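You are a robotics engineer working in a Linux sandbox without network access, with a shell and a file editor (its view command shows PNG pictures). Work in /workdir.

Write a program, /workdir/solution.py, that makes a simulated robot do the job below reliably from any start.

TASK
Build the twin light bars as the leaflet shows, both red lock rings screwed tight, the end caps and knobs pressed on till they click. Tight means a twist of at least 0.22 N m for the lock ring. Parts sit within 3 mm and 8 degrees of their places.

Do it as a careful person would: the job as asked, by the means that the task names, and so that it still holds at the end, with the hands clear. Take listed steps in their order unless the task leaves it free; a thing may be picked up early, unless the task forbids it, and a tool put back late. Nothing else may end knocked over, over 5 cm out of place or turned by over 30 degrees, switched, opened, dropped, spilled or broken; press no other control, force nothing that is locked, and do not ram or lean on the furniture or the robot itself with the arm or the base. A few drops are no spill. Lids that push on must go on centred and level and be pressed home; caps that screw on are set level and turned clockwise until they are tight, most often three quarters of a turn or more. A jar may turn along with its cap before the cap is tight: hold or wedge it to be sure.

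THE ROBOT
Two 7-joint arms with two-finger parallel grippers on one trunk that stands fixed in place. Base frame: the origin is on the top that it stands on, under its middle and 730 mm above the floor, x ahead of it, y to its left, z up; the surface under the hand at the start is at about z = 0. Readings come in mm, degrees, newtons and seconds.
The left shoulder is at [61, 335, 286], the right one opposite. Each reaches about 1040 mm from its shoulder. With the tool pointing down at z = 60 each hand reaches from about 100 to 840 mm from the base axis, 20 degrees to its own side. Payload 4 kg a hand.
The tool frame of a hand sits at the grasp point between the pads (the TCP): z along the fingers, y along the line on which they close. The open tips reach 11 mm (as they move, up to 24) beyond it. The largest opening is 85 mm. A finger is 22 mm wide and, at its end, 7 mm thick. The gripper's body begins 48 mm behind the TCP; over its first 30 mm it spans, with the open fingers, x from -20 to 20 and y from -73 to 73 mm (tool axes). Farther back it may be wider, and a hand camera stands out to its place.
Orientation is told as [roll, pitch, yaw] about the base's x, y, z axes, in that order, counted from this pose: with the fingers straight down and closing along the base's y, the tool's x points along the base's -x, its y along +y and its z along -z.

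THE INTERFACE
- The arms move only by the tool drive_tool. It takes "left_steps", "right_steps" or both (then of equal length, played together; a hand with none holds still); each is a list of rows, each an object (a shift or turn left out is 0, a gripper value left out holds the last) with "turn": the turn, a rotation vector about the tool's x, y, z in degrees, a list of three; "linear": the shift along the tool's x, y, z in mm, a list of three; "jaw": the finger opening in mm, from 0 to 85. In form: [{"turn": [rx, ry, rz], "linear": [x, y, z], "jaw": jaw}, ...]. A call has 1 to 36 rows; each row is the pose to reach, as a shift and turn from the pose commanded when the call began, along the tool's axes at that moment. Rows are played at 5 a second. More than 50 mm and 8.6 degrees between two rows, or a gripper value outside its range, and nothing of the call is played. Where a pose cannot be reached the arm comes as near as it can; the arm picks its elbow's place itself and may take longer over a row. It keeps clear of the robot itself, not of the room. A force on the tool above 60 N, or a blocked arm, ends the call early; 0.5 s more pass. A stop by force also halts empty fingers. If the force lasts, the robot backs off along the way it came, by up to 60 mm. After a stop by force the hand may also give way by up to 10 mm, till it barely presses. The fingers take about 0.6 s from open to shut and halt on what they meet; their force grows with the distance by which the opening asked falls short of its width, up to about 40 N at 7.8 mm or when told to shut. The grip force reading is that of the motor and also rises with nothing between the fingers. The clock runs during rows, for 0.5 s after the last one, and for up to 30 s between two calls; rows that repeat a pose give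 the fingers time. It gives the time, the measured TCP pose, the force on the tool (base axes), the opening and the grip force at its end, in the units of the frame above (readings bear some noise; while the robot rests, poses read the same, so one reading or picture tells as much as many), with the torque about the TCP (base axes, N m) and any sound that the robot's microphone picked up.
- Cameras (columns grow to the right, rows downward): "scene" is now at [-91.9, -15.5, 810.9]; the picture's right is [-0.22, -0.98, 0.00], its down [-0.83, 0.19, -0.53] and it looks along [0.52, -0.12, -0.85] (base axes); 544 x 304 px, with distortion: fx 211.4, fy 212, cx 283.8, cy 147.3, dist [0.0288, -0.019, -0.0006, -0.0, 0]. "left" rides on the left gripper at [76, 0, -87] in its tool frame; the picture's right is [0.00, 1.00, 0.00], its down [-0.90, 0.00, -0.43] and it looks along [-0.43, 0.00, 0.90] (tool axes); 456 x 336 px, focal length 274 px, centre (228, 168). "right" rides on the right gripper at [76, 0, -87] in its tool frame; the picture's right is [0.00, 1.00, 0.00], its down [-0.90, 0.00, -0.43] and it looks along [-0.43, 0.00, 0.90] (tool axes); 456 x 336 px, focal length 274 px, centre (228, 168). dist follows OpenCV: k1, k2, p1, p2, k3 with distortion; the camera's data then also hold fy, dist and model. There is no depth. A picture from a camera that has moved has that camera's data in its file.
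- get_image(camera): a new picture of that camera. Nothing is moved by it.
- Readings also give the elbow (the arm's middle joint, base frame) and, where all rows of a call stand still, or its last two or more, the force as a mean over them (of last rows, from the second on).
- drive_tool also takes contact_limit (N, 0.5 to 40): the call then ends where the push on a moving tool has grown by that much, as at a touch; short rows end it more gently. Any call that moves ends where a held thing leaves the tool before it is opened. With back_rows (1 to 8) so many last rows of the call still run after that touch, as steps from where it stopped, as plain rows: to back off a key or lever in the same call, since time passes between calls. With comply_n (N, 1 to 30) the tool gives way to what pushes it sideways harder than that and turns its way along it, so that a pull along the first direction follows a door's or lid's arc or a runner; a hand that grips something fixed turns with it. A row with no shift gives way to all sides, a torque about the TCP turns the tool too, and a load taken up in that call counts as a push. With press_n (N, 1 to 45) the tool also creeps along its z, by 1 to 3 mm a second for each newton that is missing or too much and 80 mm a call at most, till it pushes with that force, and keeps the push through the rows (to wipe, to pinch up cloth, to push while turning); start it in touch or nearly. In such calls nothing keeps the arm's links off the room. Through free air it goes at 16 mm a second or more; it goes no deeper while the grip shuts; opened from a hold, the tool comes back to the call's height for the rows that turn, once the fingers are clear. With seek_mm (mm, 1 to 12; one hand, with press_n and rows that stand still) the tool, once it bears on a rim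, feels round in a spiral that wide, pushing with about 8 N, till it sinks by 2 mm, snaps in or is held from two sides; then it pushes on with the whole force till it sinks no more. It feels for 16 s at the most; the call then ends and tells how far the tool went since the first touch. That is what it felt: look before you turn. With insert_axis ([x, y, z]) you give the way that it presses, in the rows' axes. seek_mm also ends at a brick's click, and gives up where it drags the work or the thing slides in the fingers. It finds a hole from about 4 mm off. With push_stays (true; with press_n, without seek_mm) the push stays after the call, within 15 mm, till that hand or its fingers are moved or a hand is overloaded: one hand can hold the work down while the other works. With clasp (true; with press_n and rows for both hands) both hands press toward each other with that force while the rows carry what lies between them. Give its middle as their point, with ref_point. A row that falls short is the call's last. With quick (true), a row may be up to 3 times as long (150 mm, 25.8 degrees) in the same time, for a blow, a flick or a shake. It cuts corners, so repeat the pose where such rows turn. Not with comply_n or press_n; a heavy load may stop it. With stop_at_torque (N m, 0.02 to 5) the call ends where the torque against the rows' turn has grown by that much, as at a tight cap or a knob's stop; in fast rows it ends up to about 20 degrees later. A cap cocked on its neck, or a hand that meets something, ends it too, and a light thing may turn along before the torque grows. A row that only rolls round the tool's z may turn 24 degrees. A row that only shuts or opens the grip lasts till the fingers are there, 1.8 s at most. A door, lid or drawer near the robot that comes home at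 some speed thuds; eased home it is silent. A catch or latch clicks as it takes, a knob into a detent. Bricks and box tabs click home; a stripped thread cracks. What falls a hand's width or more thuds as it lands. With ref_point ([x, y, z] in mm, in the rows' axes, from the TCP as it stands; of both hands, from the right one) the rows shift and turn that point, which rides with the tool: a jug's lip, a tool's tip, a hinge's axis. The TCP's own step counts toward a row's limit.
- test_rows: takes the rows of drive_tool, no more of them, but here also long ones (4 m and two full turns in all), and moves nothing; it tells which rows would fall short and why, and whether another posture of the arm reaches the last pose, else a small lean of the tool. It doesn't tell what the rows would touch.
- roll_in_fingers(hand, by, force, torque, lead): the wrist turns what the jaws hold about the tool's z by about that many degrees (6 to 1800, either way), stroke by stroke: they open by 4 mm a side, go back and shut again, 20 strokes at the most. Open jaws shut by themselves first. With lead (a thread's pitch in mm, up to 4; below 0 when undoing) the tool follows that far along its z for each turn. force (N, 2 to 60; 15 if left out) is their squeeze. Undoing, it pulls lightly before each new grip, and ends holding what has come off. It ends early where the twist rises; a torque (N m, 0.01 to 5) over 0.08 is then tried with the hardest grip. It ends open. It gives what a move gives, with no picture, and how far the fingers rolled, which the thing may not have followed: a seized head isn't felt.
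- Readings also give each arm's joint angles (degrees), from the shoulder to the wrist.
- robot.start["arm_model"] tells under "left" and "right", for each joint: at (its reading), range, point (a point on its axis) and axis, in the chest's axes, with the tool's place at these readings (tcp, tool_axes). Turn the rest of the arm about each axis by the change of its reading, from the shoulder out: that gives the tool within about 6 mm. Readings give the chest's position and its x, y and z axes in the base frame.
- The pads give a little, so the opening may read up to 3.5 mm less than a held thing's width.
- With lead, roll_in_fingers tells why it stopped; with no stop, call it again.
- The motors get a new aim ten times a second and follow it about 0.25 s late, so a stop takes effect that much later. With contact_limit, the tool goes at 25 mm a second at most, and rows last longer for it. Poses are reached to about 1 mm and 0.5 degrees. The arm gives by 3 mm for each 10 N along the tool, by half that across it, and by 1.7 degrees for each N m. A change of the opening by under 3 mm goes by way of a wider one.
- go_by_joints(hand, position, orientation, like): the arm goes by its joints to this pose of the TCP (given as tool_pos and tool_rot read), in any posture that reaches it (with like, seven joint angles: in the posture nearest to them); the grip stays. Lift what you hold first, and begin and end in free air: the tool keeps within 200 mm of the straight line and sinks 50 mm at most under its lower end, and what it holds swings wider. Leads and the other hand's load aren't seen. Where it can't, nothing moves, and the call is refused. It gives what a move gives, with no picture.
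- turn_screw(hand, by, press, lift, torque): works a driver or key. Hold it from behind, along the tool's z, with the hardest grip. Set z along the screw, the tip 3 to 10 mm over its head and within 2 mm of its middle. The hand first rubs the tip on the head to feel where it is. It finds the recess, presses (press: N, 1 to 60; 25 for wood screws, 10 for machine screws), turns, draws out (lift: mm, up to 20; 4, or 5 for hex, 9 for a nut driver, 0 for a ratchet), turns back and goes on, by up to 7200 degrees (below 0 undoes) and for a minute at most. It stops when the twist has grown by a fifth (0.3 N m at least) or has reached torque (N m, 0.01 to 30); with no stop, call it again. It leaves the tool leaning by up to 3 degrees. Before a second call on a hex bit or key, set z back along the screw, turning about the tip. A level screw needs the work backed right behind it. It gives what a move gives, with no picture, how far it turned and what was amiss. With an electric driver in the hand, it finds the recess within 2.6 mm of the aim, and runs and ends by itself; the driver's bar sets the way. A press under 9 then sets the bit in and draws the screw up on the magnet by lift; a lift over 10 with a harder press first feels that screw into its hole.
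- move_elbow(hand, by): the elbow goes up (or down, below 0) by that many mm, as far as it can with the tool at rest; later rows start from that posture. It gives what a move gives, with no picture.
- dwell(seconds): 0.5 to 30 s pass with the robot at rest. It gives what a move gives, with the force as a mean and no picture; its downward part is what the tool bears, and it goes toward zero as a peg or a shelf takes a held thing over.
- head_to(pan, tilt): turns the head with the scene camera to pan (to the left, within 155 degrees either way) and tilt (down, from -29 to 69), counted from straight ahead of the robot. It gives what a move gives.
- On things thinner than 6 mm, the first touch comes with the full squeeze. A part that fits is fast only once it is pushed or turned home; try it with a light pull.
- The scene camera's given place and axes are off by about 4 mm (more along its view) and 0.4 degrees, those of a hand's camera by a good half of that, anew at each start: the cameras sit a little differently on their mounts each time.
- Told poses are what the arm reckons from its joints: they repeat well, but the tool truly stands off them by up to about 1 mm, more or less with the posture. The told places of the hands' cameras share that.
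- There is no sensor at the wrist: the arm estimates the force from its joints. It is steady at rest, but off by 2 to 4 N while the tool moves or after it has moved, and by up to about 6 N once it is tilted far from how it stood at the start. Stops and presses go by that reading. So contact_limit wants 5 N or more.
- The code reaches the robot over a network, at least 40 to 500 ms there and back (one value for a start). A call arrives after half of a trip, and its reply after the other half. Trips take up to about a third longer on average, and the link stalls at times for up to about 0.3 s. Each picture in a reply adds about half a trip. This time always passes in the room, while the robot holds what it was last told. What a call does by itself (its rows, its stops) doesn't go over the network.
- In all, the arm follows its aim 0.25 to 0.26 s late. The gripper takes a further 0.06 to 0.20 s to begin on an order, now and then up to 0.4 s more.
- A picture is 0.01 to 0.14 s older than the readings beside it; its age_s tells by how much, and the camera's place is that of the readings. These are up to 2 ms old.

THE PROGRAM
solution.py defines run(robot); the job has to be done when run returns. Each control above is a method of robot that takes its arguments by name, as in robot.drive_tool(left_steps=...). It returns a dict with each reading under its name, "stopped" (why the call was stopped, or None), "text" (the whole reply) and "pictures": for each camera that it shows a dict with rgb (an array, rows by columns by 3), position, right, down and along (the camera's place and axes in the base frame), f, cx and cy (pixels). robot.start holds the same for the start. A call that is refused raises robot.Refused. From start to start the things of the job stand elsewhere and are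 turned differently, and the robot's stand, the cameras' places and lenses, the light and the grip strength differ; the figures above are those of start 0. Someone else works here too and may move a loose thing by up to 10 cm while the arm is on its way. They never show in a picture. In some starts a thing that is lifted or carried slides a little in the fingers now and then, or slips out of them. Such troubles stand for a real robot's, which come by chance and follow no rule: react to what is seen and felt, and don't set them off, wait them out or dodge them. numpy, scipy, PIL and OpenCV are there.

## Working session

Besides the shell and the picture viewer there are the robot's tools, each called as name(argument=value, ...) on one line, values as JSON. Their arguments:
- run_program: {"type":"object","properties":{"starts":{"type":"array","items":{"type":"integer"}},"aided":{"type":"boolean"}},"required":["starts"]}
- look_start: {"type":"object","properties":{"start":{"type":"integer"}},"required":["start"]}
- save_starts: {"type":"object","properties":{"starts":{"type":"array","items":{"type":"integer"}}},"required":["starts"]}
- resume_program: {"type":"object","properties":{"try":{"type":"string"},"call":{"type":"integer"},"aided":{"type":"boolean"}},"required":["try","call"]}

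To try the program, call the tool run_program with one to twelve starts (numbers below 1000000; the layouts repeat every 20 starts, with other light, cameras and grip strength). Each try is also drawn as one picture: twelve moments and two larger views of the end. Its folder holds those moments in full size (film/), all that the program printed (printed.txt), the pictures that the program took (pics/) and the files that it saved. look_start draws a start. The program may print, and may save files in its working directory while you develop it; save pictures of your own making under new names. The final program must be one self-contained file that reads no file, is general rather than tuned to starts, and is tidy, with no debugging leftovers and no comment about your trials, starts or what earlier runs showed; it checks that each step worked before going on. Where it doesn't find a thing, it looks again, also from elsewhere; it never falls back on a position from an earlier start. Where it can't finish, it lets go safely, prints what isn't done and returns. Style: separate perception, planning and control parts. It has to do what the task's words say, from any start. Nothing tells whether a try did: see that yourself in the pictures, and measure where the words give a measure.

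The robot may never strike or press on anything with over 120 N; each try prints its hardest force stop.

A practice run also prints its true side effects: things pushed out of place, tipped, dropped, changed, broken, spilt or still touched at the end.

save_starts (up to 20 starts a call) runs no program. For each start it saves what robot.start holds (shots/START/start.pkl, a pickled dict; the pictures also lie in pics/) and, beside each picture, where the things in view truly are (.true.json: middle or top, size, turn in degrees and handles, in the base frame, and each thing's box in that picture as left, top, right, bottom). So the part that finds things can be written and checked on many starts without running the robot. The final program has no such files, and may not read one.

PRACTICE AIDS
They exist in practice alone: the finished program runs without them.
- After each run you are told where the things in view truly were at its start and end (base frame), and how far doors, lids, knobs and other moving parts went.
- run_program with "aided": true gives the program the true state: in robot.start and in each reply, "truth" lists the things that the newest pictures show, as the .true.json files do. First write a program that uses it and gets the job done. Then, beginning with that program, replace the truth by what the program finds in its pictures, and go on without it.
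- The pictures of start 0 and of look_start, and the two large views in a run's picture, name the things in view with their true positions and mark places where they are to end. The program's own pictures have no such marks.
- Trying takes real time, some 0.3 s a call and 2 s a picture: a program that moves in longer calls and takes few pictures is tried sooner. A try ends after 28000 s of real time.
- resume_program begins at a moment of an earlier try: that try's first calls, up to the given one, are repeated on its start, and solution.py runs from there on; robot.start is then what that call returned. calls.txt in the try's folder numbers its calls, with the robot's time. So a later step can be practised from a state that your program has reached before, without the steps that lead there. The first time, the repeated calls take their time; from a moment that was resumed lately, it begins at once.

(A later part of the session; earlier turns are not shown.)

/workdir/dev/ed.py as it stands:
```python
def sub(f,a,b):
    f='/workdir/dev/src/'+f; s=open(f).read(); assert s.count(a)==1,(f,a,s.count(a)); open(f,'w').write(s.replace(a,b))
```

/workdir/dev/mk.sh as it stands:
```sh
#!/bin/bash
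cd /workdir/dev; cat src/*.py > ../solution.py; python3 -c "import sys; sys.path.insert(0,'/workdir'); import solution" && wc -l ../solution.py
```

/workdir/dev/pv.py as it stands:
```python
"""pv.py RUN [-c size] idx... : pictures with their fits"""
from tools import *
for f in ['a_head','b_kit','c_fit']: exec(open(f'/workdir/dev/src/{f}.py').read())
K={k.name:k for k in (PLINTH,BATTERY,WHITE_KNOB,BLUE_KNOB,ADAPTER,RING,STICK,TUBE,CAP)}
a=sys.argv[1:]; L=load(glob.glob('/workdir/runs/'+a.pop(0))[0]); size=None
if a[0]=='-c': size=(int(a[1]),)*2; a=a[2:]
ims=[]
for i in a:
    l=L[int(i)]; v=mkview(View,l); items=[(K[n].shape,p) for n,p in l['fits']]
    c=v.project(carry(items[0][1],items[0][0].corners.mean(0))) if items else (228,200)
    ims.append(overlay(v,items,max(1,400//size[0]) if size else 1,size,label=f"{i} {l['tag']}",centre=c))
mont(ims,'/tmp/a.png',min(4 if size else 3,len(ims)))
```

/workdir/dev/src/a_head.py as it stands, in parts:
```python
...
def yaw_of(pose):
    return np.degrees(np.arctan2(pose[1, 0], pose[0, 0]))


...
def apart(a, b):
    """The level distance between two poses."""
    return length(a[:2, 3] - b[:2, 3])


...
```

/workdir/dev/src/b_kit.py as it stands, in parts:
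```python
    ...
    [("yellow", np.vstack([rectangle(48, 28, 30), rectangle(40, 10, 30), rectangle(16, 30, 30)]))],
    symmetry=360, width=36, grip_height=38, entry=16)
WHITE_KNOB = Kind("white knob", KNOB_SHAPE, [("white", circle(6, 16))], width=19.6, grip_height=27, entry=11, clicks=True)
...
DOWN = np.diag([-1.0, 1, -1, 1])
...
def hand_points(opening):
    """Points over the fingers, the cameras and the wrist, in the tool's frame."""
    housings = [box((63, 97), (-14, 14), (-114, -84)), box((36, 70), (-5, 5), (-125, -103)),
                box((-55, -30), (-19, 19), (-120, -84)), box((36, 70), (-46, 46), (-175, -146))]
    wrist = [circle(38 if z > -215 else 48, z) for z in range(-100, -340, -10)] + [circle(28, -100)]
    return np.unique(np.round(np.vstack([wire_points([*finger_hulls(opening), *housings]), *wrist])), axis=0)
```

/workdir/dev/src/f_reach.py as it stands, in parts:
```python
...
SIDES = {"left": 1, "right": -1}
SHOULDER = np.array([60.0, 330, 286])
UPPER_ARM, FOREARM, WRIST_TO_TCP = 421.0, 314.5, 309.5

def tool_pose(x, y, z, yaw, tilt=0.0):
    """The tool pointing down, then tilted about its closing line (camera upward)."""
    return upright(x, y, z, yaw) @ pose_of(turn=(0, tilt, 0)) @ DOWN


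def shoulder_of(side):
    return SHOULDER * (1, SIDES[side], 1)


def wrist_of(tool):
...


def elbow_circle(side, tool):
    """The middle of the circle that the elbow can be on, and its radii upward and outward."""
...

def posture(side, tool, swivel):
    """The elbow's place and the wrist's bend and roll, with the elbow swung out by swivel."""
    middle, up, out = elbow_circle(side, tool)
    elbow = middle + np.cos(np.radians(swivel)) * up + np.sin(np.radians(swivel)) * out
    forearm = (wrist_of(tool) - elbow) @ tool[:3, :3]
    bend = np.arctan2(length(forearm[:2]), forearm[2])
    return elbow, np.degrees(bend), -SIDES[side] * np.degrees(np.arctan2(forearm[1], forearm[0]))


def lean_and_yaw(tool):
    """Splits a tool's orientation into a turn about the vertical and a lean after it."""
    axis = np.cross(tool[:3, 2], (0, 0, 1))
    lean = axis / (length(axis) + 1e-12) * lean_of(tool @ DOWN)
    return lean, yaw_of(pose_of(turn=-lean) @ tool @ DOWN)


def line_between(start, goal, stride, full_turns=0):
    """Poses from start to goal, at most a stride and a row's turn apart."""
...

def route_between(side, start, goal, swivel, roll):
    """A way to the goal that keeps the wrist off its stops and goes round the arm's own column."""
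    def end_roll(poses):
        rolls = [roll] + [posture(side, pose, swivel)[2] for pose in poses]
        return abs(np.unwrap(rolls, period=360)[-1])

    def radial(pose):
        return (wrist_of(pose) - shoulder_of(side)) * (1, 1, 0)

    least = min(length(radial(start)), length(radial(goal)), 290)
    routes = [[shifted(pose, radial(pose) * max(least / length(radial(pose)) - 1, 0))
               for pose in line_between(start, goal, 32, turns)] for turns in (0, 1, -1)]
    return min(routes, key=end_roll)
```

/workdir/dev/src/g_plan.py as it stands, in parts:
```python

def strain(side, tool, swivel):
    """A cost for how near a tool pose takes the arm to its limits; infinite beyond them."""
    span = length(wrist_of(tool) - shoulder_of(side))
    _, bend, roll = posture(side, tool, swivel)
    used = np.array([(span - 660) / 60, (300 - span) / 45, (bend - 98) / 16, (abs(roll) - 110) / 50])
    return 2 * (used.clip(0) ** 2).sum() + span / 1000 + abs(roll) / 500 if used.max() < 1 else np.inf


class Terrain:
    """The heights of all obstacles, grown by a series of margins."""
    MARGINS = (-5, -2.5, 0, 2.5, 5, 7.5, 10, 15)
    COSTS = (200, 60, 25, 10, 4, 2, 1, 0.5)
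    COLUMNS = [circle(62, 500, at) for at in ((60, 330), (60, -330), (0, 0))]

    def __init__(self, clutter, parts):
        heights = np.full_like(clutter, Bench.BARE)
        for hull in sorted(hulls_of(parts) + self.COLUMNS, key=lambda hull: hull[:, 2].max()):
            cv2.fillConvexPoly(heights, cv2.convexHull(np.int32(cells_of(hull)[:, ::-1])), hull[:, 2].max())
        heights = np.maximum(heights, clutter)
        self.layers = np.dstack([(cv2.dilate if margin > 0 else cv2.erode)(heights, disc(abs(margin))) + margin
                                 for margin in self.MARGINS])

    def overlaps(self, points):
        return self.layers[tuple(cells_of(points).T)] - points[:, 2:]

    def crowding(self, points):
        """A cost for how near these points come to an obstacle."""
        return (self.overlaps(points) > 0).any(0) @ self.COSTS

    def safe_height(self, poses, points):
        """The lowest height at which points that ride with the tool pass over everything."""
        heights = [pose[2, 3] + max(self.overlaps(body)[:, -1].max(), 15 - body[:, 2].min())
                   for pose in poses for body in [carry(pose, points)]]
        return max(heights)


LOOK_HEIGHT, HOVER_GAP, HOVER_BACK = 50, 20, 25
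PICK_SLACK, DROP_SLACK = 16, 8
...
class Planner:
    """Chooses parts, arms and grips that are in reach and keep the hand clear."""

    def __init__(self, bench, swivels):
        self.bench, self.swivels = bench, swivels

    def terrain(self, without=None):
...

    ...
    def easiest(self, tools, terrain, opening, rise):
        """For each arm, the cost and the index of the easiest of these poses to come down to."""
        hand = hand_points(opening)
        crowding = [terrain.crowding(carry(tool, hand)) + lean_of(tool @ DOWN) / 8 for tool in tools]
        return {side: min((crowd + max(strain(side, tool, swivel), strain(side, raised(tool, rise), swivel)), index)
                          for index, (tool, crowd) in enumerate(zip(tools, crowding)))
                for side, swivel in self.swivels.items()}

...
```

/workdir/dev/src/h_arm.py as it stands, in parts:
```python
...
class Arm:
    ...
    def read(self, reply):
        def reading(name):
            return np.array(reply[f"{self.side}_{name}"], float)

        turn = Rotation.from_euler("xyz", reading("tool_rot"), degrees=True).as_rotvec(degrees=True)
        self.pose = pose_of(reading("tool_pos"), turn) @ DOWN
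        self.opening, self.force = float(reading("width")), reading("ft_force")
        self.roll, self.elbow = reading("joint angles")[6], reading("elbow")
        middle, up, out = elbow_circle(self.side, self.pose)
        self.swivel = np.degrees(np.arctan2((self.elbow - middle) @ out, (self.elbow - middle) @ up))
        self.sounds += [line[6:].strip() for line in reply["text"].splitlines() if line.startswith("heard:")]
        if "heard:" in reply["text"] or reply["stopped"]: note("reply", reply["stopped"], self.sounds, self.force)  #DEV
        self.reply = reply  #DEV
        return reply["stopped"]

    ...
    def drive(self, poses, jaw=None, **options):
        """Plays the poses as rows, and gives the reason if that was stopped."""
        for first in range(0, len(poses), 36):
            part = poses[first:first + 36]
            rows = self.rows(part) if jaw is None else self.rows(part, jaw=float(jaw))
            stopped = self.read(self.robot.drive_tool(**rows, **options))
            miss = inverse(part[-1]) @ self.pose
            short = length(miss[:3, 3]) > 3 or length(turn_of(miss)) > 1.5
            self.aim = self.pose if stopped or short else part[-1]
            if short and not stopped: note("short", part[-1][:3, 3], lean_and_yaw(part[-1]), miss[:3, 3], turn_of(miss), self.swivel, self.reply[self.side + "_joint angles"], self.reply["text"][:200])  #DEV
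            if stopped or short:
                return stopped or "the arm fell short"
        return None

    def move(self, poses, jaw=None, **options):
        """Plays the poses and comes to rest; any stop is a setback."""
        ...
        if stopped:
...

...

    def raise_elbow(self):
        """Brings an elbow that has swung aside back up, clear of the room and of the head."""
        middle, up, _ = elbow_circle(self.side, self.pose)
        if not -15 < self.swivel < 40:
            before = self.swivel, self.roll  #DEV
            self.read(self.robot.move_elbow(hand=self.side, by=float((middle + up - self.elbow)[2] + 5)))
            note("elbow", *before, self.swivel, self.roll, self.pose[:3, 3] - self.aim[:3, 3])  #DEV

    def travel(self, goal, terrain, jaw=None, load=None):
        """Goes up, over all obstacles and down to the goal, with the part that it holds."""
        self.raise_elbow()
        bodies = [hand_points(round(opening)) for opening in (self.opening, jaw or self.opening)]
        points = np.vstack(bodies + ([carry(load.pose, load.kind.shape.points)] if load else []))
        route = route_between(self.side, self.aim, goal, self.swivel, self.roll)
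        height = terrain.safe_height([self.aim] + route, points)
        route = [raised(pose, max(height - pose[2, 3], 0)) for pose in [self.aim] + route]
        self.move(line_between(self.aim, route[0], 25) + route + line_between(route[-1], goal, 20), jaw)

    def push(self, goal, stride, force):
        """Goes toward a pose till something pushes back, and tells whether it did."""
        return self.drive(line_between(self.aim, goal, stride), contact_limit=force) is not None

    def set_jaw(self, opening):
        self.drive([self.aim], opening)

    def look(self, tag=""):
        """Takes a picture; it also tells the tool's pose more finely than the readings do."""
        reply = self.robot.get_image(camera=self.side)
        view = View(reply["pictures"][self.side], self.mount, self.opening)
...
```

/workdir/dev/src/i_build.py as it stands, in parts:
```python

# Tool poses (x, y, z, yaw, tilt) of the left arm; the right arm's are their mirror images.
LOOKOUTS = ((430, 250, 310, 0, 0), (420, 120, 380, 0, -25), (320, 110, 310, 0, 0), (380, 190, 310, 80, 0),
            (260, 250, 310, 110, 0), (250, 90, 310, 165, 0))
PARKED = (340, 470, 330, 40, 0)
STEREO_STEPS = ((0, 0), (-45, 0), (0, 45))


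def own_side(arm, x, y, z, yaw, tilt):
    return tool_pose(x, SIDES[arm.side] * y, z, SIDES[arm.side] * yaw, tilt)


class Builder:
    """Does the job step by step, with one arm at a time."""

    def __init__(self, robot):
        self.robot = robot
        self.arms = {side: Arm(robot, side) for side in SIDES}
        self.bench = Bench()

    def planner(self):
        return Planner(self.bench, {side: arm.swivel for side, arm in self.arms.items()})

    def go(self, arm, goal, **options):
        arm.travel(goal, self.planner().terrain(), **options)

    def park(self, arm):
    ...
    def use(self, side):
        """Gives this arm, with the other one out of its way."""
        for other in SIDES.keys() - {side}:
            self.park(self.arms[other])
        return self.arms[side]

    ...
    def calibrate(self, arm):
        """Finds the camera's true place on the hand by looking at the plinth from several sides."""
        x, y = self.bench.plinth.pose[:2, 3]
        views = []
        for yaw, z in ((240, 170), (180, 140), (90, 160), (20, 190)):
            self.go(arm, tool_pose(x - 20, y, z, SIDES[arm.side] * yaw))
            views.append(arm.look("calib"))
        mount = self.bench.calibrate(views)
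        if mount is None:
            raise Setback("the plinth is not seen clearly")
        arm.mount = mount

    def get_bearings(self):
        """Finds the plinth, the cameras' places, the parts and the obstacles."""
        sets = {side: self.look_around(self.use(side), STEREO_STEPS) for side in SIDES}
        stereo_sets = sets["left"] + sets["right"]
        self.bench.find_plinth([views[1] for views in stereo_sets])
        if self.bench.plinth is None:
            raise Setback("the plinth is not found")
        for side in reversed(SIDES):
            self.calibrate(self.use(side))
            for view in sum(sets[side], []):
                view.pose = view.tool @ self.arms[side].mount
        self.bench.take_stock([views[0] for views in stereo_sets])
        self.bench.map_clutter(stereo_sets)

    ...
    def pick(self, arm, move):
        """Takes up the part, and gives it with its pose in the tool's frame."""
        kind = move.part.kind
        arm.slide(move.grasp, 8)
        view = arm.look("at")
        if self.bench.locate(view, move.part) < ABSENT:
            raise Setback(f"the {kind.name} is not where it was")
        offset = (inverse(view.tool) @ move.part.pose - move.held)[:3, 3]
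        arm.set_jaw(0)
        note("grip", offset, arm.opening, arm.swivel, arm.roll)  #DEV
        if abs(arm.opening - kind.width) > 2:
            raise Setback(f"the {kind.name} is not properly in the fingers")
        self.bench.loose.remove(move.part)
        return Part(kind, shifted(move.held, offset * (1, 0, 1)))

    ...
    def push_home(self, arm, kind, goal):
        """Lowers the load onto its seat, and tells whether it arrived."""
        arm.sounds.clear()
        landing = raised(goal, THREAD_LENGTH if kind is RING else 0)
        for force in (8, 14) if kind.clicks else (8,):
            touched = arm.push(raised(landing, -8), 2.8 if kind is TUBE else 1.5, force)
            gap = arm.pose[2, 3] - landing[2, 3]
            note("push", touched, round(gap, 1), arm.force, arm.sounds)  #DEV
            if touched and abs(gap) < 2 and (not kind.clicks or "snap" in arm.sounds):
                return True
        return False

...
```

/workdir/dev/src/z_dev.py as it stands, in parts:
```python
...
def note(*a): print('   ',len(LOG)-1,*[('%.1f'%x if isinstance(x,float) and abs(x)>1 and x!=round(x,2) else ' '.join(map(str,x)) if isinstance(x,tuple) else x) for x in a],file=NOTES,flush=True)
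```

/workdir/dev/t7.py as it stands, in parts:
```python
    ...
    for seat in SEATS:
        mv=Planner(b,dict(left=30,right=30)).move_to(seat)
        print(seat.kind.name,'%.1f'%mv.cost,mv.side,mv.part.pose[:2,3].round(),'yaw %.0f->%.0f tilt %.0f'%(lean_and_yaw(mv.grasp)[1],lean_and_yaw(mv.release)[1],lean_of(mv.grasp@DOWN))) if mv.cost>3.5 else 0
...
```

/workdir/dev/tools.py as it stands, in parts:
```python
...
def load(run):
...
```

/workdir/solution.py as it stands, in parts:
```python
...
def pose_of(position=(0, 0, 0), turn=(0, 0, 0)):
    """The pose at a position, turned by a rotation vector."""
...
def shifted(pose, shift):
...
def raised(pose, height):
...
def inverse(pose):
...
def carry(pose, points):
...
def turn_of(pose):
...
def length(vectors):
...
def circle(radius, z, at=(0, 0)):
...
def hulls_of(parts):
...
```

```bash
cd /workdir/runs; grep -hv found 013_start*/notes.txt | cut -c1-330
```

```text
    -1 elbow -60.3 -122.0 -17.1 -155.9 [ 0.3 -0.2 -0.2]
    15 elbow -29.0 -8.7 -15.7 -20.3 [-0.3  0.2 -0.3]
    16 elbow -18.4 -25.9 -0.9095224434458222 -42.3 [-0.3  0.4 -0.2]
    17 elbow -24.4 -170.5 -19.5 -174.8 [-0.8 -0.3 -0.1]
    18 elbow -48.4 -152.6 -25.2 -169.7 [ 0.3 -0.1 -0.2]
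    19 elbow -26.1 -169.8 -26.1 -169.8 [0.3 0.3 0.1]
    20 elbow -35.9 -154.3 -17.5 -168.9 [0.3 0.1 0.1]
    27 elbow -16.7 92.8 -16.7 92.8 [0.3 0.5 0.2]
    29 elbow -15.0 98.0 -15.0 98.0 [0.2 0.3 0.2]
    36 elbow -20.0 -74.7 -15.2 -80.1 [0.2 0.6 0.9]
    39 mount [ 1.8  0.4 -5.5  0.1  0.2  0.  -2.5 -1.7  0.1] 0.7435738206256165
    40 elbow -31.3 -90.6 -16.9 -101.5 [ 0.3 -0.3  0.1]
    43 mount [ 1.2 -1.7 -3.5  0.2 -0.2 -0.1  0.1 -0.2 -0.4] 0.7806934860595792
    43 STEP battery pack 188.1 166.9
    44 locate battery pack [99.4 83.8  0. ] [ 0.2 -0.1  0. ] 99.9 0.78
    44 label [ 0  1  1  2  2  3  4  5  5  6  6  7  7  8  7  7  6  5  3  0 -2 -4 -4 -4 -2  0  3  5  8  9 11 13 15 19]
    44 plan right 6.7 [99.4 83.8  0. ] [-9.9 -1.7  0. ] -80.09361674815926 [10.  -0.2  0. ] 88.72135043859625
    44 elbow -17.7 -15.8 -13.7 -20.7 [0.6 0.5 0.2]
    44 short [ 98.8  87.  285.7] [-9.9 -1.7  0. ] -80.09361674815926 [ -34.6    8.2 -191. ] [ 0.5  3.4 16.5] -6.6 [-95.8, -22.4, -175.2, 46.6, 0.6, 117.2, 4.0] clock: 220.5
left_tool_pos: [339.6, 471.0, 329.5]
left_tool_rot: [0.0, 0.1, 40.1]
left_ft_force: [2.2, -1.2, -1.8]
left_moment: [0.14, 0.33, -0.12]
left_width: 85.3
left_grasp_force: 0.1
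left_joint an
    44 SETBACK the arm fell short
    -1 elbow -26.7 -148.1 -17.9 -154.0 [0.  0.1 0.1]
    0 elbow -18.4 -175.4 -18.4 -175.4 [0.1 0.1 0.3]
    1 elbow -19.2 -175.4 -19.2 -175.4 [ 0.3 -0.2 -0.1]
    2 elbow -32.5 -157.3 -17.3 -169.6 [-0.1 -0.2 -0. ]
    33 elbow -38.6 -1.0 -7.7 -28.2 [-0.1 -0.4  0.2]
    36 elbow -44.4 -77.4 -14.3 -102.8 [-0.3  0.1  0.4]
    37 elbow -16.2 -40.0 -14.3 -42.2 [-0.4 -0.2  0.5]
    38 elbow -16.0 49.0 -15.9 48.9 [-0.5 -0.   0.2]
    39 mount [-0.4  1.6 -0.9  0.1  0.1 -0.  -0.4  0.8  0.2] 0.8365319994906176
    39 elbow -15.1 116.7 -15.1 116.7 [-0.4 -0.1  0.2]
    39 short [ 340. -470.  330.] [ 0. -0.  0.] -40.0 [-1.5  2.2 -2.1] [ 0.1  0.1 -0.2] -8.8 [-149.5, -4.8, -115.0, 99.5, -4.4, 78.6, 175.5] clock: 136.8
left_tool_pos: [341.1, 469.4, 328.8]
left_tool_rot: [-0.1, -0.1, 39.8]
left_ft_force: [-1.9, -1.2, -0.2]
left_mean force: [-2.25, -1.22, -0.28]
left_moment: [0.01, -0.13, -0.14]
left_widt
```

```bash
cd /workdir/dev; python3 - <<'E'
from ed import sub
s=open('src/f_reach.py').read()
a=s.index('def posture'); b=s.index('def lean_and_yaw')
s=s[:a]+'''def wrist_angles(side, tool):
    """The wrist's bend and roll at this tool pose, with the elbow up."""
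    middle, up, _ = elbow_circle(side, tool)
    forearm = (wrist_of(tool) - middle - up) @ tool[:3, :3]
    bend = np.arctan2(length(forearm[:2]), forearm[2])
    return np.degrees(bend), -SIDES[side] * np.degrees(np.arctan2(forearm[1], forearm[0]))


'''+s[b:]
s=s.replace("goal, swivel, roll)","goal, roll)").replace("posture(side, pose, swivel)[2]","wrist_angles(side, pose)[1]")
open('src/f_reach.py','w').write(s)
sub('g_plan.py',"def strain(side, tool, swivel)","def strain(side, tool)")
sub('g_plan.py',"_, bend, roll = posture(side, tool, swivel)","bend, roll = wrist_angles(side, tool)")
sub('g_plan.py',"(abs(roll) - 110) / 50","(abs(roll) - 120) / 48")
sub('g_plan.py',"strain(side, tool, swivel), strain(side, raised(tool, rise), swivel)","strain(side, tool), strain(side, raised(tool, rise))")
sub('g_plan.py',"for side, swivel in self.swivels.items()","for side in SIDES")
sub('g_plan.py','''bench, swivels):
        self.bench, self.swivels = bench, swivels''','''bench):
        self.bench = bench''')
sub('g_plan.py','''    COLUMNS = [circle(62, 500, at) for at in ((60, 330), (60, -330), (0, 0))]
''','')
sub('g_plan.py',"hulls_of(parts) + self.COLUMNS","hulls_of(parts)")
sub('g_plan.py','''come to an obstacle."""
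        return (self.overlaps(points) > 0).any(0) @ self.COSTS''','''come to an obstacle or to the robot's own columns."""
        room = length(points[::5, None, :2] - COLUMNS).min() - COLUMN_RADIUS
        return ((self.overlaps(points) > 0).any(0) | np.less(room, self.MARGINS)) @ self.COSTS''')
sub('f_reach.py',"UPPER_ARM, FOREARM, WRIST_TO_TCP =","COLUMNS, COLUMN_RADIUS = np.array([(60, 330), (0, 0), (60, -330)]), 62\nUPPER_ARM, FOREARM, WRIST_TO_TCP =")
sub('h_arm.py',"self.swivel, self.roll)\n        height","self.roll)\n        height")
sub('h_arm.py',"-15 < self.swivel < 40","-35 < self.swivel < 50")
sub('i_build.py',"Planner(self.bench, {side: arm.swivel for side, arm in self.arms.items()})","Planner(self.bench)")
s=open('src/i_build.py').read()
s=s.replace('''
    def planner(self):
        return Planner(self.bench)
''','''        self.planner = Planner(self.bench)
''').replace("self.planner()","self.planner")
a=s.index("LOOKOUTS = "); b=s.index("STEREO_STEPS = ")
s=s[:a]+'''LOOKOUTS = ((250, 90, 310, 165, 0), (260, 250, 310, 110, 0), (380, 190, 310, 80, 0), (440, 210, 310, 25, 0),
            (420, 90, 380, 10, -25), (320, 90, 310, 0, 0))
PARKED = (340, 470, 330, -40, 0)
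'''+s[b:]
s=s.replace("((240, 170), (180, 140), (90, 160), (20, 190))","((0, 190), (90, 160), (180, 140), (250, 170))")
open('src/i_build.py','w').write(s)
E
sed -i 's/Planner(b,dict(left=30,right=30))/Planner(b)/' t7.py
./mk.sh; cd ..; python3 -c "
from solution import *
for p in LOOKOUTS+(PARKED,): print(p,[np.round(wrist_angles('left',tool_pose(p[0]+dx,p[1]+dy,*p[2:]))) for dx,dy in STEREO_STEPS])"
```

```text
1220 ../solution.py
(250, 90, 310, 165, 0) [array([ 74., -37.]), array([ 74., -44.]), array([ 74., -31.])]
(260, 250, 310, 110, 0) [array([76., 48.]), array([78., 43.]), array([76., 60.])]
(380, 190, 310, 80, 0) [array([74., 76.]), array([74., 73.]), array([74., 83.])]
(440, 210, 310, 25, 0) [array([ 76., 137.]), array([ 74., 135.]), array([ 75., 144.])]
(420, 90, 380, 10, -25) [array([ 70., 116.]), array([ 72., 110.]), array([ 67., 121.])]
(320, 90, 310, 0, 0) [array([ 74., 137.]), array([ 74., 132.]), array([ 74., 143.])]
(340, 470, 330, -40, 0) [array([  78., -113.]), array([  78., -109.]), array([  78., -107.])]
```

run_program(starts=[3,9], aided=true)

```text
start 3: the program ran to its end; ended at 262 s after 136 calls; force stops 0; side effects: bars plinth is still touched; bars battery is still touched; picture: runs/014_start3/film.png
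truly, at the start (base frame, mm): light bar plinth middle [348.0, -97.0, 24.0], turned -91.0 degrees; foot adapter middle [231.0, 152.0, 13.0], turned 164.0 degrees; light stick middle [484.0, -156.0, 54.0], turned -31.0 degrees; diffuser tube middle [429.0, 64.0, 39.0], turned -8.0 degrees; light stick middle [144.0, -9.0, 54.0], turned -48.0 degrees; diffuser tube middle [486.0, -18.0, 39.0], turned -176.0 degrees; foot adapter middle [441.0, -278.0, 13.0], turned 61.0 degrees; light stick middle [435.0, -143.0, 54.0], turned -1.0 degrees; diffuser tube middle [257.0, -167.0, 39.0], turned 71.0 degrees; light stick middle [403.0, -419.0, 54.0], turned 60.0 degrees; diffuser tube middle [204.0, -249.0, 39.0], turned -165.0 degrees; battery pack middle [99.0, 84.0, 15.0], turned 99.0 degrees; lock ring middle [220.0, 81.0, 8.0], turned -133.0 degrees; end cap middle [211.0, -52.0, 10.0], turned 112.0 degrees; blue knob middle [484.0, -218.0, 8.0], turned -174.0 degrees; lock ring middle [275.0, -333.0, 8.0], turned -40.0 degrees
truly, at the end (base frame, mm): light bar plinth middle [348.0, -97.0, 24.0], turned -91.0 degrees; foot adapter middle [231.0, 152.0, 13.0], turned 164.0 degrees; light stick middle [484.0, -156.0, 54.0], turned -31.0 degrees; diffuser tube middle [429.0, 64.0, 39.0], turned -8.0 degrees; light stick middle [144.0, -9.0, 54.0], turned -48.0 degrees; diffuser tube middle [486.0, -18.0, 39.0], turned -176.0 degrees; foot adapter middle [441.0, -278.0, 13.0], turned 61.0 degrees; light stick middle [435.0, -143.0, 54.0], turned -1.0 degrees; diffuser tube middle [257.0, -167.0, 39.0], turned 71.0 degrees; light stick middle [403.0, -419.0, 54.0], turned 60.0 degrees; diffuser tube middle [204.0, -249.0, 39.0], turned -165.0 degrees; battery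 pack middle [365.0, -97.0, 28.0], turned -91.0 degrees; lock ring middle [220.0, 81.0, 8.0], turned -133.0 degrees; end cap middle [211.0, -52.0, 10.0], turned 112.0 degrees; blue knob middle [484.0, -218.0, 8.0], turned -174.0 degrees; lock ring middle [275.0, -333.0, 8.0], turned -40.0 degrees
SETBACK the battery pack does not go onto its seat

start 9: the program ran to its end; ended at 188 s after 105 calls; force stops 0; side effects: bars battery is still touched; picture: runs/014_start9/film.png
truly, at the start (base frame, mm): light bar plinth middle [295.0, 40.0, 24.0], turned -90.0 degrees; foot adapter middle [237.0, 210.0, 13.0], turned 37.0 degrees; light stick middle [423.0, 91.0, 54.0], turned -27.0 degrees; diffuser tube middle [160.0, 20.0, 39.0], turned 154.0 degrees; light stick middle [201.0, 157.0, 54.0], turned -57.0 degrees; diffuser tube middle [225.0, 335.0, 39.0], turned 58.0 degrees; foot adapter middle [131.0, -121.0, 13.0], turned -174.0 degrees; light stick middle [416.0, 10.0, 54.0], turned -17.0 degrees; diffuser tube middle [378.0, -231.0, 39.0], turned 40.0 degrees; light stick middle [372.0, 61.0, 54.0], turned 178.0 degrees; diffuser tube middle [432.0, -291.0, 39.0], turned -32.0 degrees; battery pack middle [292.0, -177.0, 15.0], turned 46.0 degrees; lock ring middle [295.0, 249.0, 8.0], turned -91.0 degrees; end cap middle [409.0, 158.0, 10.0], turned -79.0 degrees; blue knob middle [183.0, 73.0, 8.0], turned 81.0 degrees; lock ring middle [179.0, -295.0, 8.0], turned 7.0 degrees
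truly, at the end (base frame, mm): light bar plinth middle [295.0, 40.0, 24.0], turned -90.0 degrees; foot adapter middle [237.0, 210.0, 13.0], turned 37.0 degrees; light stick middle [423.0, 91.0, 54.0], turned -27.0 degrees; diffuser tube middle [160.0, 20.0, 39.0], turned 154.0 degrees; light stick middle [201.0, 157.0, 54.0], turned -57.0 degrees; diffuser tube middle [225.0, 335.0, 39.0], turned 58.0 degrees; foot adapter middle [131.0, -121.0, 13.0], turned -174.0 degrees; light stick middle [416.0, 10.0, 54.0], turned -17.0 degrees; diffuser tube middle [378.0, -231.0, 39.0], turned 40.0 degrees; light stick middle [372.0, 61.0, 54.0], turned 178.0 degrees; diffuser tube middle [432.0, -291.0, 39.0], turned -32.0 degrees; battery pack middle [309.0, 15.0, 83.0], turned -65.0 degrees; lock ring middle [295.0, 249.0, 8.0], turned -91.0 degrees; end cap middle [409.0, 158.0, 10.0], turned -79.0 degrees; blue knob middle [183.0, 73.0, 8.0], turned 81.0 degrees; lock ring middle [179.0, -295.0, 8.0], turned 7.0 degrees
SETBACK the arm fell short
```

```bash
cd /workdir/runs; grep -hv "found\|^left_\|reply" 014_start*/notes.txt | cut -c1-250
```

```text
    -1 elbow -60.3 -122.0 -17.1 -155.9 [ 0.3 -0.2 -0.2]
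    27 elbow 55.0 97.1 3.7 135.8 [-0.7  0.1  0.3]
    39 mount [ 1.7  0.1 -5.1  0.1  0.2  0.1 -2.3 -2.1  0.6] 0.7347846787212274
    43 mount [ 1.  -1.8 -3.6  0.2 -0.1 -0.1  0.5 -0.1 -0.4] 0.7778869504466286
    43 STEP battery pack 177.9 154.4
    44 locate battery pack [99.5 84.5  0. ] [0.5 0.8 0. ] 99.7 0.82
    44 label [ 0  1  2  2  3  4  4  5  6  6  6  7  7  8  8  7  6  5  3  1 -2 -4 -5 -5 -3 -1  2  5  8 10 11 12 15 18]
    44 plan right 6.3 [99.5 84.5  0. ] [ 0. -0.  0.] -80.27263973904408 [ 0. -0.  0.] 88.6868058133207
    45 locate battery pack [99.6 84.4  0. ] [ 0.1 -0.1  0. ] 99.3 0.94
    46 locate battery pack [99.3 84.8  0. ] [-0.3  0.4  0. ] 99.3 0.92
    46 grip [ 0.5 -0.3 -0.1] 36.0 0.9724864198080994 15.9
    47 held [ 0.4  0.  -0.1] [ 0. -0. -0.] 0.77 [ 0.1  0.  -0.2] [ 0. -2. -0.] 0.83
    47 plinth [-0.1  0.3] -90.92 0.85
    48 held [ 0.1  0.  -0.3] [ 0. -0. -0.] 0.73 [ 0.2  0.  -0.8] [ 0. -1. -0.] 0.82
    48 over [ 0.  -1.2]
    48 push True 2.5 [-1.4 -0.5  0.3] []
    49 held [-0.1  0.   0.1] [ 0.  0. -0.] 0.82 [-0.1  0.   0.4] [ 0.   0.4 -0. ] 0.84
    49 plinth [ 0.2 -0.1] -90.9 0.85
    50 held [ 0.1  0.  -0.1] [ 0. -0. -0.] 0.86 [ 0.1  0.  -0.1] [ 0.  -0.2 -0. ] 0.86
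    50 over [0.6 0.2]
    50 push True 2.5 [-1.5  0.2  0.5] []
    51 held [-0.1  0.   0.1] [ 0.  0. -0.] 0.82 [-0.   0.   0.3] [ 0.   0.7 -0. ] 0.84
    51 plinth [-0.1  0.1] -90.92 0.84
    52 held [ 0.1  0.  -0.1] [ 0. -0. -0.] 0.86 [ 0.1  0.  -0.2] [ 0.  -0.2 -0. ] 0.86
    52 over [ 0.1 -0.6]
    52 push True 2.3 [-1.6 -2.   0.9] []
    53 held [-0.1  0.   0.1] [ 0.  0. -0.] 0.85 [-0.3  0.   0.4] [ 0.  -0.2 -0. ] 0.86
    53 plinth [-0.1 -0.1] -90.92 0.84
    54 held [ 0.1  0.  -0.1] [ 0. -0. -0.] 0.86 [ 0.1  0.  -0.2] [ 0.  -0.2 -0. ] 0.86
    54 over [0.1 0. ]
    54 push True 2.4 [-1.6 -1.2  0.2] []
    54 SETBACK the battery pack does not go onto its seat
    39 mount [-0.9  1.5 -0.7  0.1  0.2  0.1 -0.6  0.8  0.1] 0.8397242176759925
    43 mount [ 1.9  0.8 -0.5 -0.  -0.1 -0.   0.2 -0.6 -0.2] 0.773428245776249
    43 STEP battery pack 151.6 130.4
    43 elbow -38.8 -81.2 -14.3 -105.3 [ 0.8 -0.4 -0.6]
    44 locate battery pack [ 292.4 -176.3    0. ] [ 0.3 -0.   0. ] 46.1 0.84
    44 label [  0   0   1   1   2   3   4   5   6   6   7   6   6   6   6   7   8   8   5  -1  -9 -14 -16 -16 -13 -10  -4   2   7  10  11  10   8   7]
    44 plan right 7.6 [ 292.4 -176.3    0. ] [-14.4  13.9   0. ] -133.93764423836646 [20.  -0.1  0. ] 89.83336324010233
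    45 locate battery pack [ 292.4 -176.4    0. ] [ 0.  -0.1  0. ] 45.8 0.96
    46 locate battery pack [ 292.7 -176.     0. ] [0.3 0.4 0. ] 45.8 0.86
    46 grip [ 0.1  0.5 -0.6] 36.1 48.3 -44.4
    46 short [311.8  57.6  88.2] [20.  -0.1  0. ] 89.83336324010232 [ 36.2   2.2 -35.2] [ -4.3   5.6 -25.6] 69.2 [175.4, -63.5, 92.2, 118.1, 69.3, 62.3, -175.0] clock: 188.1
    46 SETBACK the arm fell short
```

```bash
cd /workdir; python3 -c "
import pickle
from solution import *
for s in range(20):
    d=pickle.load(open(f'shots/{s}/start.pkl','rb'))
    print(s,*[np.round(d[a+k]).astype(int) for a in('left','right') for k in ('_tool_pos','_joint angles')])
m=d['arm_model']
for a in m:
    print(a, m[a] if a not in SIDES else [(j['range']) for j in m[a]['joints']] if 'joints' in m[a] else m[a].keys())
"
```

```text
0 [452  88 266] [ 12  26 -29  85  13  73 137] [ 460 -290  305] [-43  37 -85  90  37  87 137]
1 [518 375 342] [  27   25   52   76  -20   88 -156] [ 447 -111  319] [  6  22 -34  81  12  81 139]
2 [414 200 305] [-12  14 -40  94   9  75 150] [ 446 -111  258] [  8  24 -31  89  13  71 138]
3 [544   6 316] [ 27  41 -17  47  11  93 140] [ 396 -373  297] [-129  -40  -74  101  -38   91 -122]
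4 [429 166 283] [ -3  18 -36  93  11  72 145] [ 427 -171  285] [-10  20 -46  93  15  73 142]
5 [438 136 328] [ -2  21 -43  83  14  82 140] [ 502 -208  254] [-19  34 -57  86  29  76 139]
6 [423 179 345] [ -5  14 -36  86   8  83 149] [ 495 -224  277] [-24  34 -64  86  30  80 139]
7 [418 192 344] [ -2  12 -29  88   6  82 153] [ 499 -216  281] [-22  33 -62  84  29  80 140]
8 [428 167 258] [ -5  20 -38  96  13  68 143] [ 464 -284  300] [-42  37 -84  90  37  86 137]
9 [503 426 338] [  23   25   57   78  -21   87 -148] [ 448 -102  262] [ 10  24 -30  87  13  72 138]
10 [354 294 350] [114 -35  64 102  31  94 128] [ 446 -114  304] [  7  22 -33  83  12  78 140]
11 [418 192 288] [ -1  14 -28  96   7  72 152] [369 -72 342] [ 29  13 -14  85   3  82 137]
12 [444 119 286] [  5  23 -35  86  13  75 139] [ 486 -242  321] [-28  30 -67  82  28  86 143]
13 [469 354 295] [  47   28   77   93  -27   81 -147] [368 -79 339] [ 27  13 -15  87   3  81 138]
14 [474 267 273] [-34  31 -68  91  30  77 143] [ 443 -124  305] [  2  22 -38  84  14  78 139]
15 [434 328 250] [-52  36 -82 102  36  76 141] [ 439 -136  302] [  1  21 -37  87  12  77 141]
16 [374  34 280] [ 38  19  -7  89   3  72 134] [ 390 -380  343] [106 -38  71  98  35  95 144]
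17 [407 212 322] [-36  29 -84  93  29  85 130] [ 495 -227  304] [-25  33 -66  82  30  84 140]
18 [514 346 314] [  36   28   63   82  -25   85 -154] [450 -90 250] [ 13  26 -28  87  13  70 137]
19 [538  82 319] [ 15  35 -26  60  14  88 143] [ 422 -343  276] [119 -44  79 104  43  88 133]
left dict_keys(['at', 'range', 'point', 'axis', 'slides', 'tcp', 'tool_axes'])
right dict_keys(['at', 'range', 'point', 'axis', 'slides', 'tcp', 'tool_axes'])
```

```bash
cd /workdir; python3 -c "
import pickle
from solution import *
from scipy.optimize import least_squares
d=pickle.load(open('shots/0/start.pkl','rb'))
for side,k in SIDES.items():
    m=d['arm_model'][side]; ch=np.array(d['chest position'])
    def fk(q):
        T=np.eye(4); el=None
        for i,(a,p,ax) in enumerate(zip(m['at'],m['point'],m['axis'])):
            if i==3: el=carry(T,p)+ch
            T=T@pose_of(p,np.array(ax)*(q[i]-a))@pose_of(-np.array(p))
        t=np.eye(4); t[:3,:3]=np.array(m['tool_axes']).T; t[:3,3]=m['tcp']
        return shifted(T@t,ch),el
    g=tool_pose(380,k*470,370,k*120); mid,up,out=elbow_circle(side,g); e=mid+np.cos(.55)*up+np.sin(.55)*out
    def res(q):
        t,el=fk(q); D=inverse(g)@t; return np.r_[D[:3,3],5*turn_of(D),.1*(el-e)]
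    r=least_squares(res,[-k*90,25,-k*80,85,k*25,90,k*60]); print(side,r.x,r.cost,m['range'])
"
```

```text
left [-83.4  21.1 -83.6  88.2  21.   89.3  60.1] 8.145377937010531e-05 [[-175.0, 175.0], [-126.0, 126.0], [-175.0, 175.0], [2.0, 145.0], [-175.0, 175.0], [-117.0, 117.0], [-175.0, 175.0]]
right [ 87.7 -21.1  88.1  91.4  21.1  89.4  60.1] 9.915537979002946e-05 [[-175.0, 175.0], [-126.0, 126.0], [-175.0, 175.0], [2.0, 145.0], [-175.0, 175.0], [-117.0, 117.0], [-175.0, 175.0]]
```

```bash
cd /workdir/dev
python3 - <<'E'
from ed import sub
sub('b_kit.py',"grip_height=38","grip_height=41")
s=open('src/h_arm.py').read()
a=s.index('    def raise_elbow'); b=s.index('    def push')
s=s[:a]+'''    def travel(self, goal, terrain, jaw=None, load=None):
        """Goes over all obstacles to the goal, with the part that it holds."""
        bodies = [hand_points(round(opening)) for opening in (self.opening, jaw or self.opening)]
        points = np.vstack(bodies + ([carry(load.pose, load.kind.shape.points)] if load else []))
        self.move(terrain.lead_over([self.aim] + route_between(self.side, self.aim, goal, self.joints[6]), points), jaw)

    def awkward(self):
        """Whether the shoulder or the elbow has drifted toward its limits."""
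        return self.joints[1] < 6 or np.abs(self.joints[[0, 2]]).max() > 135 or not -45 < self.swivel < 65

    def unwind(self):
        """Takes up the usual posture, with the parked hand staying where it is."""
        try:
            self.read(self.robot.go_by_joints(hand=self.side, position=self.aim[:3, 3].tolist(),
                                              orientation=[0, 0, float(yaw_of(self.aim @ DOWN))], like=PARKED_JOINTS))
        except self.robot.Refused as refusal:
            print(f"The {self.side} arm keeps its posture: {refusal}")
        note("unwind", self.joints, self.swivel, self.pose[:3, 3] - self.aim[:3, 3])  #DEV

'''+s[b:]
open('src/h_arm.py','w').write(s)
sub('h_arm.py','''self.roll, self.elbow = reading("joint angles")[6], reading("elbow")''','''self.joints, elbow = reading("joint angles"), reading("elbow")''')
sub('h_arm.py',"(self.elbow - middle) @ out, (self.elbow - middle) @ up","(elbow - middle) @ out, (elbow - middle) @ up")
sub('h_arm.py',''', self.reply["text"][:200])''',''', self.reply["text"].splitlines()[-1][:200])''')
sub('h_arm.py','''note("reply", reply["stopped"],''','''note("reply", str(reply["stopped"])[:75],''')
s=open('src/g_plan.py').read()
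a=s.index('    def safe_height'); b=s.index('LOOK_HEIGHT, HOVER')
s=s[:a]+'''    def lead_over(self, route, points):
        """Arches a route so that points which ride with the tool pass over everything."""
        bodies = [carry(pose, points) for pose in route]
        needed = [pose[2, 3] + max(self.overlaps(body)[:, -1].max(), 15 - body[:, 2].min()) for pose, body in zip(route, bodies)]
        needed = ndimage.maximum_filter1d(needed, 5)
        arch = np.minimum(np.maximum.accumulate(needed), np.maximum.accumulate(needed[::-1])[::-1])
        corners = [route[0]] + [raised(pose, max(height - pose[2, 3], 0)) for pose, height in zip(route, arch)] + [route[-1]]
        return [pose for a, b in zip(corners, corners[1:]) for pose in line_between(a, b, 34 if apart(a, b) > 0 else 20)]


'''+s[b:]
open('src/g_plan.py','w').write(s)
sub('g_plan.py','''    used = np.array([(span - 660) / 60, (300 - span) / 45, (bend - 98) / 16, (abs(roll) - 120) / 48])''','''    used = np.array([(span - 660) / 60, (300 - span) / 45, (bend - 98) / 16, (abs(roll) - 120) / 48, (90 - elbow_lead(side, tool)) / 130])''')
sub('f_reach.py','''def lean_and_yaw''','''def elbow_lead(side, tool):
    """How far the raised elbow stands from over the shoulder toward the wrist; near zero the shoulder may flip."""
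    middle, up, out = elbow_circle(side, tool)
    return (middle + up - shoulder_of(side)) @ np.cross(out, (0, 0, SIDES[side])) / length(out)


def lean_and_yaw''')
sub('f_reach.py',"length(radial(goal)), 290)","length(radial(goal)), 380)")
s=open('src/i_build.py').read()
a=s.index("# Tool poses (x"); b=s.index("class Builder")
lk='''

# Tool poses (x, y, z, yaw, tilt) of the left arm; the right arm's are their mirror images.
LOOKOUTS = ((340, 270, 310, 125, -10), (290, 40, 310, 140, -10), (400, 170, 310, 80, 0), (440, 210, 310, 25, 0),
            (440, 60, 380, 10, -25), (330, 80, 310, 0, 0))
STEREO_STEPS = ((0, 0), (45, 0), (0, -45))
PARKED, PARKED_JOINTS = (380, 470, 370, 120, 0), [-88, 21, -88, 90, 21, 89, 60]


def own_side(side, x, y, z, yaw, tilt):
    return tool_pose(x, SIDES[side] * y, z, SIDES[side] * yaw, tilt)
'''
s=s[:a]+s[b:]
s=s.replace("own_side(arm,","own_side(arm.side,")
open('src/i_build.py','w').write(s)
open('src/f_reach.py','a').write(lk)
sub('i_build.py','''            self.go(arm, own_side(arm.side, *PARKED))
''','''            self.go(arm, own_side(arm.side, *PARKED))
        if np.abs(arm.joints - PARKED_JOINTS).max() > 30 or arm.awkward():
            arm.unwind()
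''')
sub('i_build.py','''with the other one out of its way."""
        for other in SIDES.keys() - {side}:
            self.park(self.arms[other])
''','''in a good posture and with the other one out of its way."""
        for other in SIDES.keys() - {side}:
            self.park(self.arms[other])
        if self.arms[side].awkward():
            self.park(self.arms[side])
''')
sub('i_build.py','''        sets = {side''','''        self.use("right")
        sets = {side''')
sub('i_build.py',"arm.swivel, arm.roll)","arm.swivel, arm.joints)")
sub('i_build.py',"abs(gap) < 2 and","abs(gap) < 2.5 and")
E
./mk.sh
```

```text
1235 ../solution.py
```

run_program(starts=[3,9], aided=true)

```text
start 3: the program ran to its end; ended at 170 s after 94 calls; force stops 0; side effects: none; picture: runs/015_start3/film.png
truly, at the start (base frame, mm): light bar plinth middle [348.0, -97.0, 24.0], turned -91.0 degrees; foot adapter middle [231.0, 152.0, 13.0], turned 164.0 degrees; light stick middle [484.0, -156.0, 54.0], turned -31.0 degrees; diffuser tube middle [429.0, 64.0, 39.0], turned -8.0 degrees; light stick middle [144.0, -9.0, 54.0], turned -48.0 degrees; diffuser tube middle [486.0, -18.0, 39.0], turned -176.0 degrees; foot adapter middle [441.0, -278.0, 13.0], turned 61.0 degrees; light stick middle [435.0, -143.0, 54.0], turned -1.0 degrees; diffuser tube middle [257.0, -167.0, 39.0], turned 71.0 degrees; light stick middle [403.0, -419.0, 54.0], turned 60.0 degrees; diffuser tube middle [204.0, -249.0, 39.0], turned -165.0 degrees; battery pack middle [99.0, 84.0, 15.0], turned 99.0 degrees; lock ring middle [220.0, 81.0, 8.0], turned -133.0 degrees; end cap middle [211.0, -52.0, 10.0], turned 112.0 degrees; blue knob middle [484.0, -218.0, 8.0],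 turned -174.0 degrees; lock ring middle [275.0, -333.0, 8.0], turned -40.0 degrees
truly, at the end (base frame, mm): light bar plinth middle [348.0, -97.0, 24.0], turned -91.0 degrees; foot adapter middle [231.0, 152.0, 13.0], turned 164.0 degrees; light stick middle [484.0, -156.0, 54.0], turned -31.0 degrees; diffuser tube middle [429.0, 64.0, 39.0], turned -8.0 degrees; light stick middle [144.0, -9.0, 54.0], turned -48.0 degrees; diffuser tube middle [486.0, -18.0, 39.0], turned -176.0 degrees; foot adapter middle [441.0, -278.0, 13.0], turned 61.0 degrees; light stick middle [435.0, -143.0, 54.0], turned -1.0 degrees; diffuser tube middle [257.0, -167.0, 39.0], turned 71.0 degrees; light stick middle [403.0, -419.0, 54.0], turned 60.0 degrees; diffuser tube middle [204.0, -249.0, 39.0], turned -165.0 degrees; battery pack middle [99.0, 84.0, 15.0], turned 99.0 degrees; lock ring middle [220.0, 81.0, 8.0], turned -133.0 degrees; end cap middle [211.0, -52.0, 10.0], turned 112.0 degrees; blue knob middle [484.0, -218.0, 8.0], turned -174.0 degrees; lock ring middle [275.0, -333.0, 8.0], turned -40.0 degrees
SETBACK no battery pack is found

start 9: the program ran to its end; ended at 319 s after 194 calls; force stops 0; side effects: none; picture: runs/015_start9/film.png
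truly, at the start (base frame, mm): light bar plinth middle [295.0, 40.0, 24.0], turned -90.0 degrees; foot adapter middle [237.0, 210.0, 13.0], turned 37.0 degrees; light stick middle [423.0, 91.0, 54.0], turned -27.0 degrees; diffuser tube middle [160.0, 20.0, 39.0], turned 154.0 degrees; light stick middle [201.0, 157.0, 54.0], turned -57.0 degrees; diffuser tube middle [225.0, 335.0, 39.0], turned 58.0 degrees; foot adapter middle [131.0, -121.0, 13.0], turned -174.0 degrees; light stick middle [416.0, 10.0, 54.0], turned -17.0 degrees; diffuser tube middle [378.0, -231.0, 39.0], turned 40.0 degrees; light stick middle [372.0, 61.0, 54.0], turned 178.0 degrees; diffuser tube middle [432.0, -291.0, 39.0], turned -32.0 degrees; battery pack middle [292.0, -177.0, 15.0], turned 46.0 degrees; lock ring middle [295.0, 249.0, 8.0], turned -91.0 degrees; end cap middle [409.0, 158.0, 10.0], turned -79.0 degrees; blue knob middle [183.0, 73.0, 8.0], turned 81.0 degrees; lock ring middle [179.0, -295.0, 8.0], turned 7.0 degrees
truly, at the end (base frame, mm): light bar plinth middle [295.0, 40.0, 24.0], turned -90.0 degrees; foot adapter middle [295.0, 135.0, 53.0], turned 3.0 degrees; light stick middle [423.0, 91.0, 54.0], turned -27.0 degrees; diffuser tube middle [160.0, 20.0, 39.0], turned 154.0 degrees; light stick middle [201.0, 157.0, 54.0], turned -57.0 degrees; diffuser tube middle [225.0, 335.0, 39.0], turned 58.0 degrees; foot adapter middle [295.0, -55.0, 53.0], turned 179.0 degrees; light stick middle [416.0, 10.0, 54.0], turned -17.0 degrees; diffuser tube middle [378.0, -231.0, 39.0], turned 40.0 degrees; light stick middle [372.0, 61.0, 54.0], turned 178.0 degrees; battery pack middle [312.0, 40.0, 27.0], turned -90.0 degrees; lock ring middle [295.0, 249.0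, 8.0], turned -91.0 degrees; end cap middle [409.0, 158.0, 10.0], turned -79.0 degrees; blue knob middle [270.0, 68.0, 37.0], turned 164.0 degrees; lock ring middle [179.0, -295.0, 8.0], turned 7.0 degrees; end cap middle [123.0, 92.0, 10.0], turned -111.0 degrees
SETBACK the arm fell short
```

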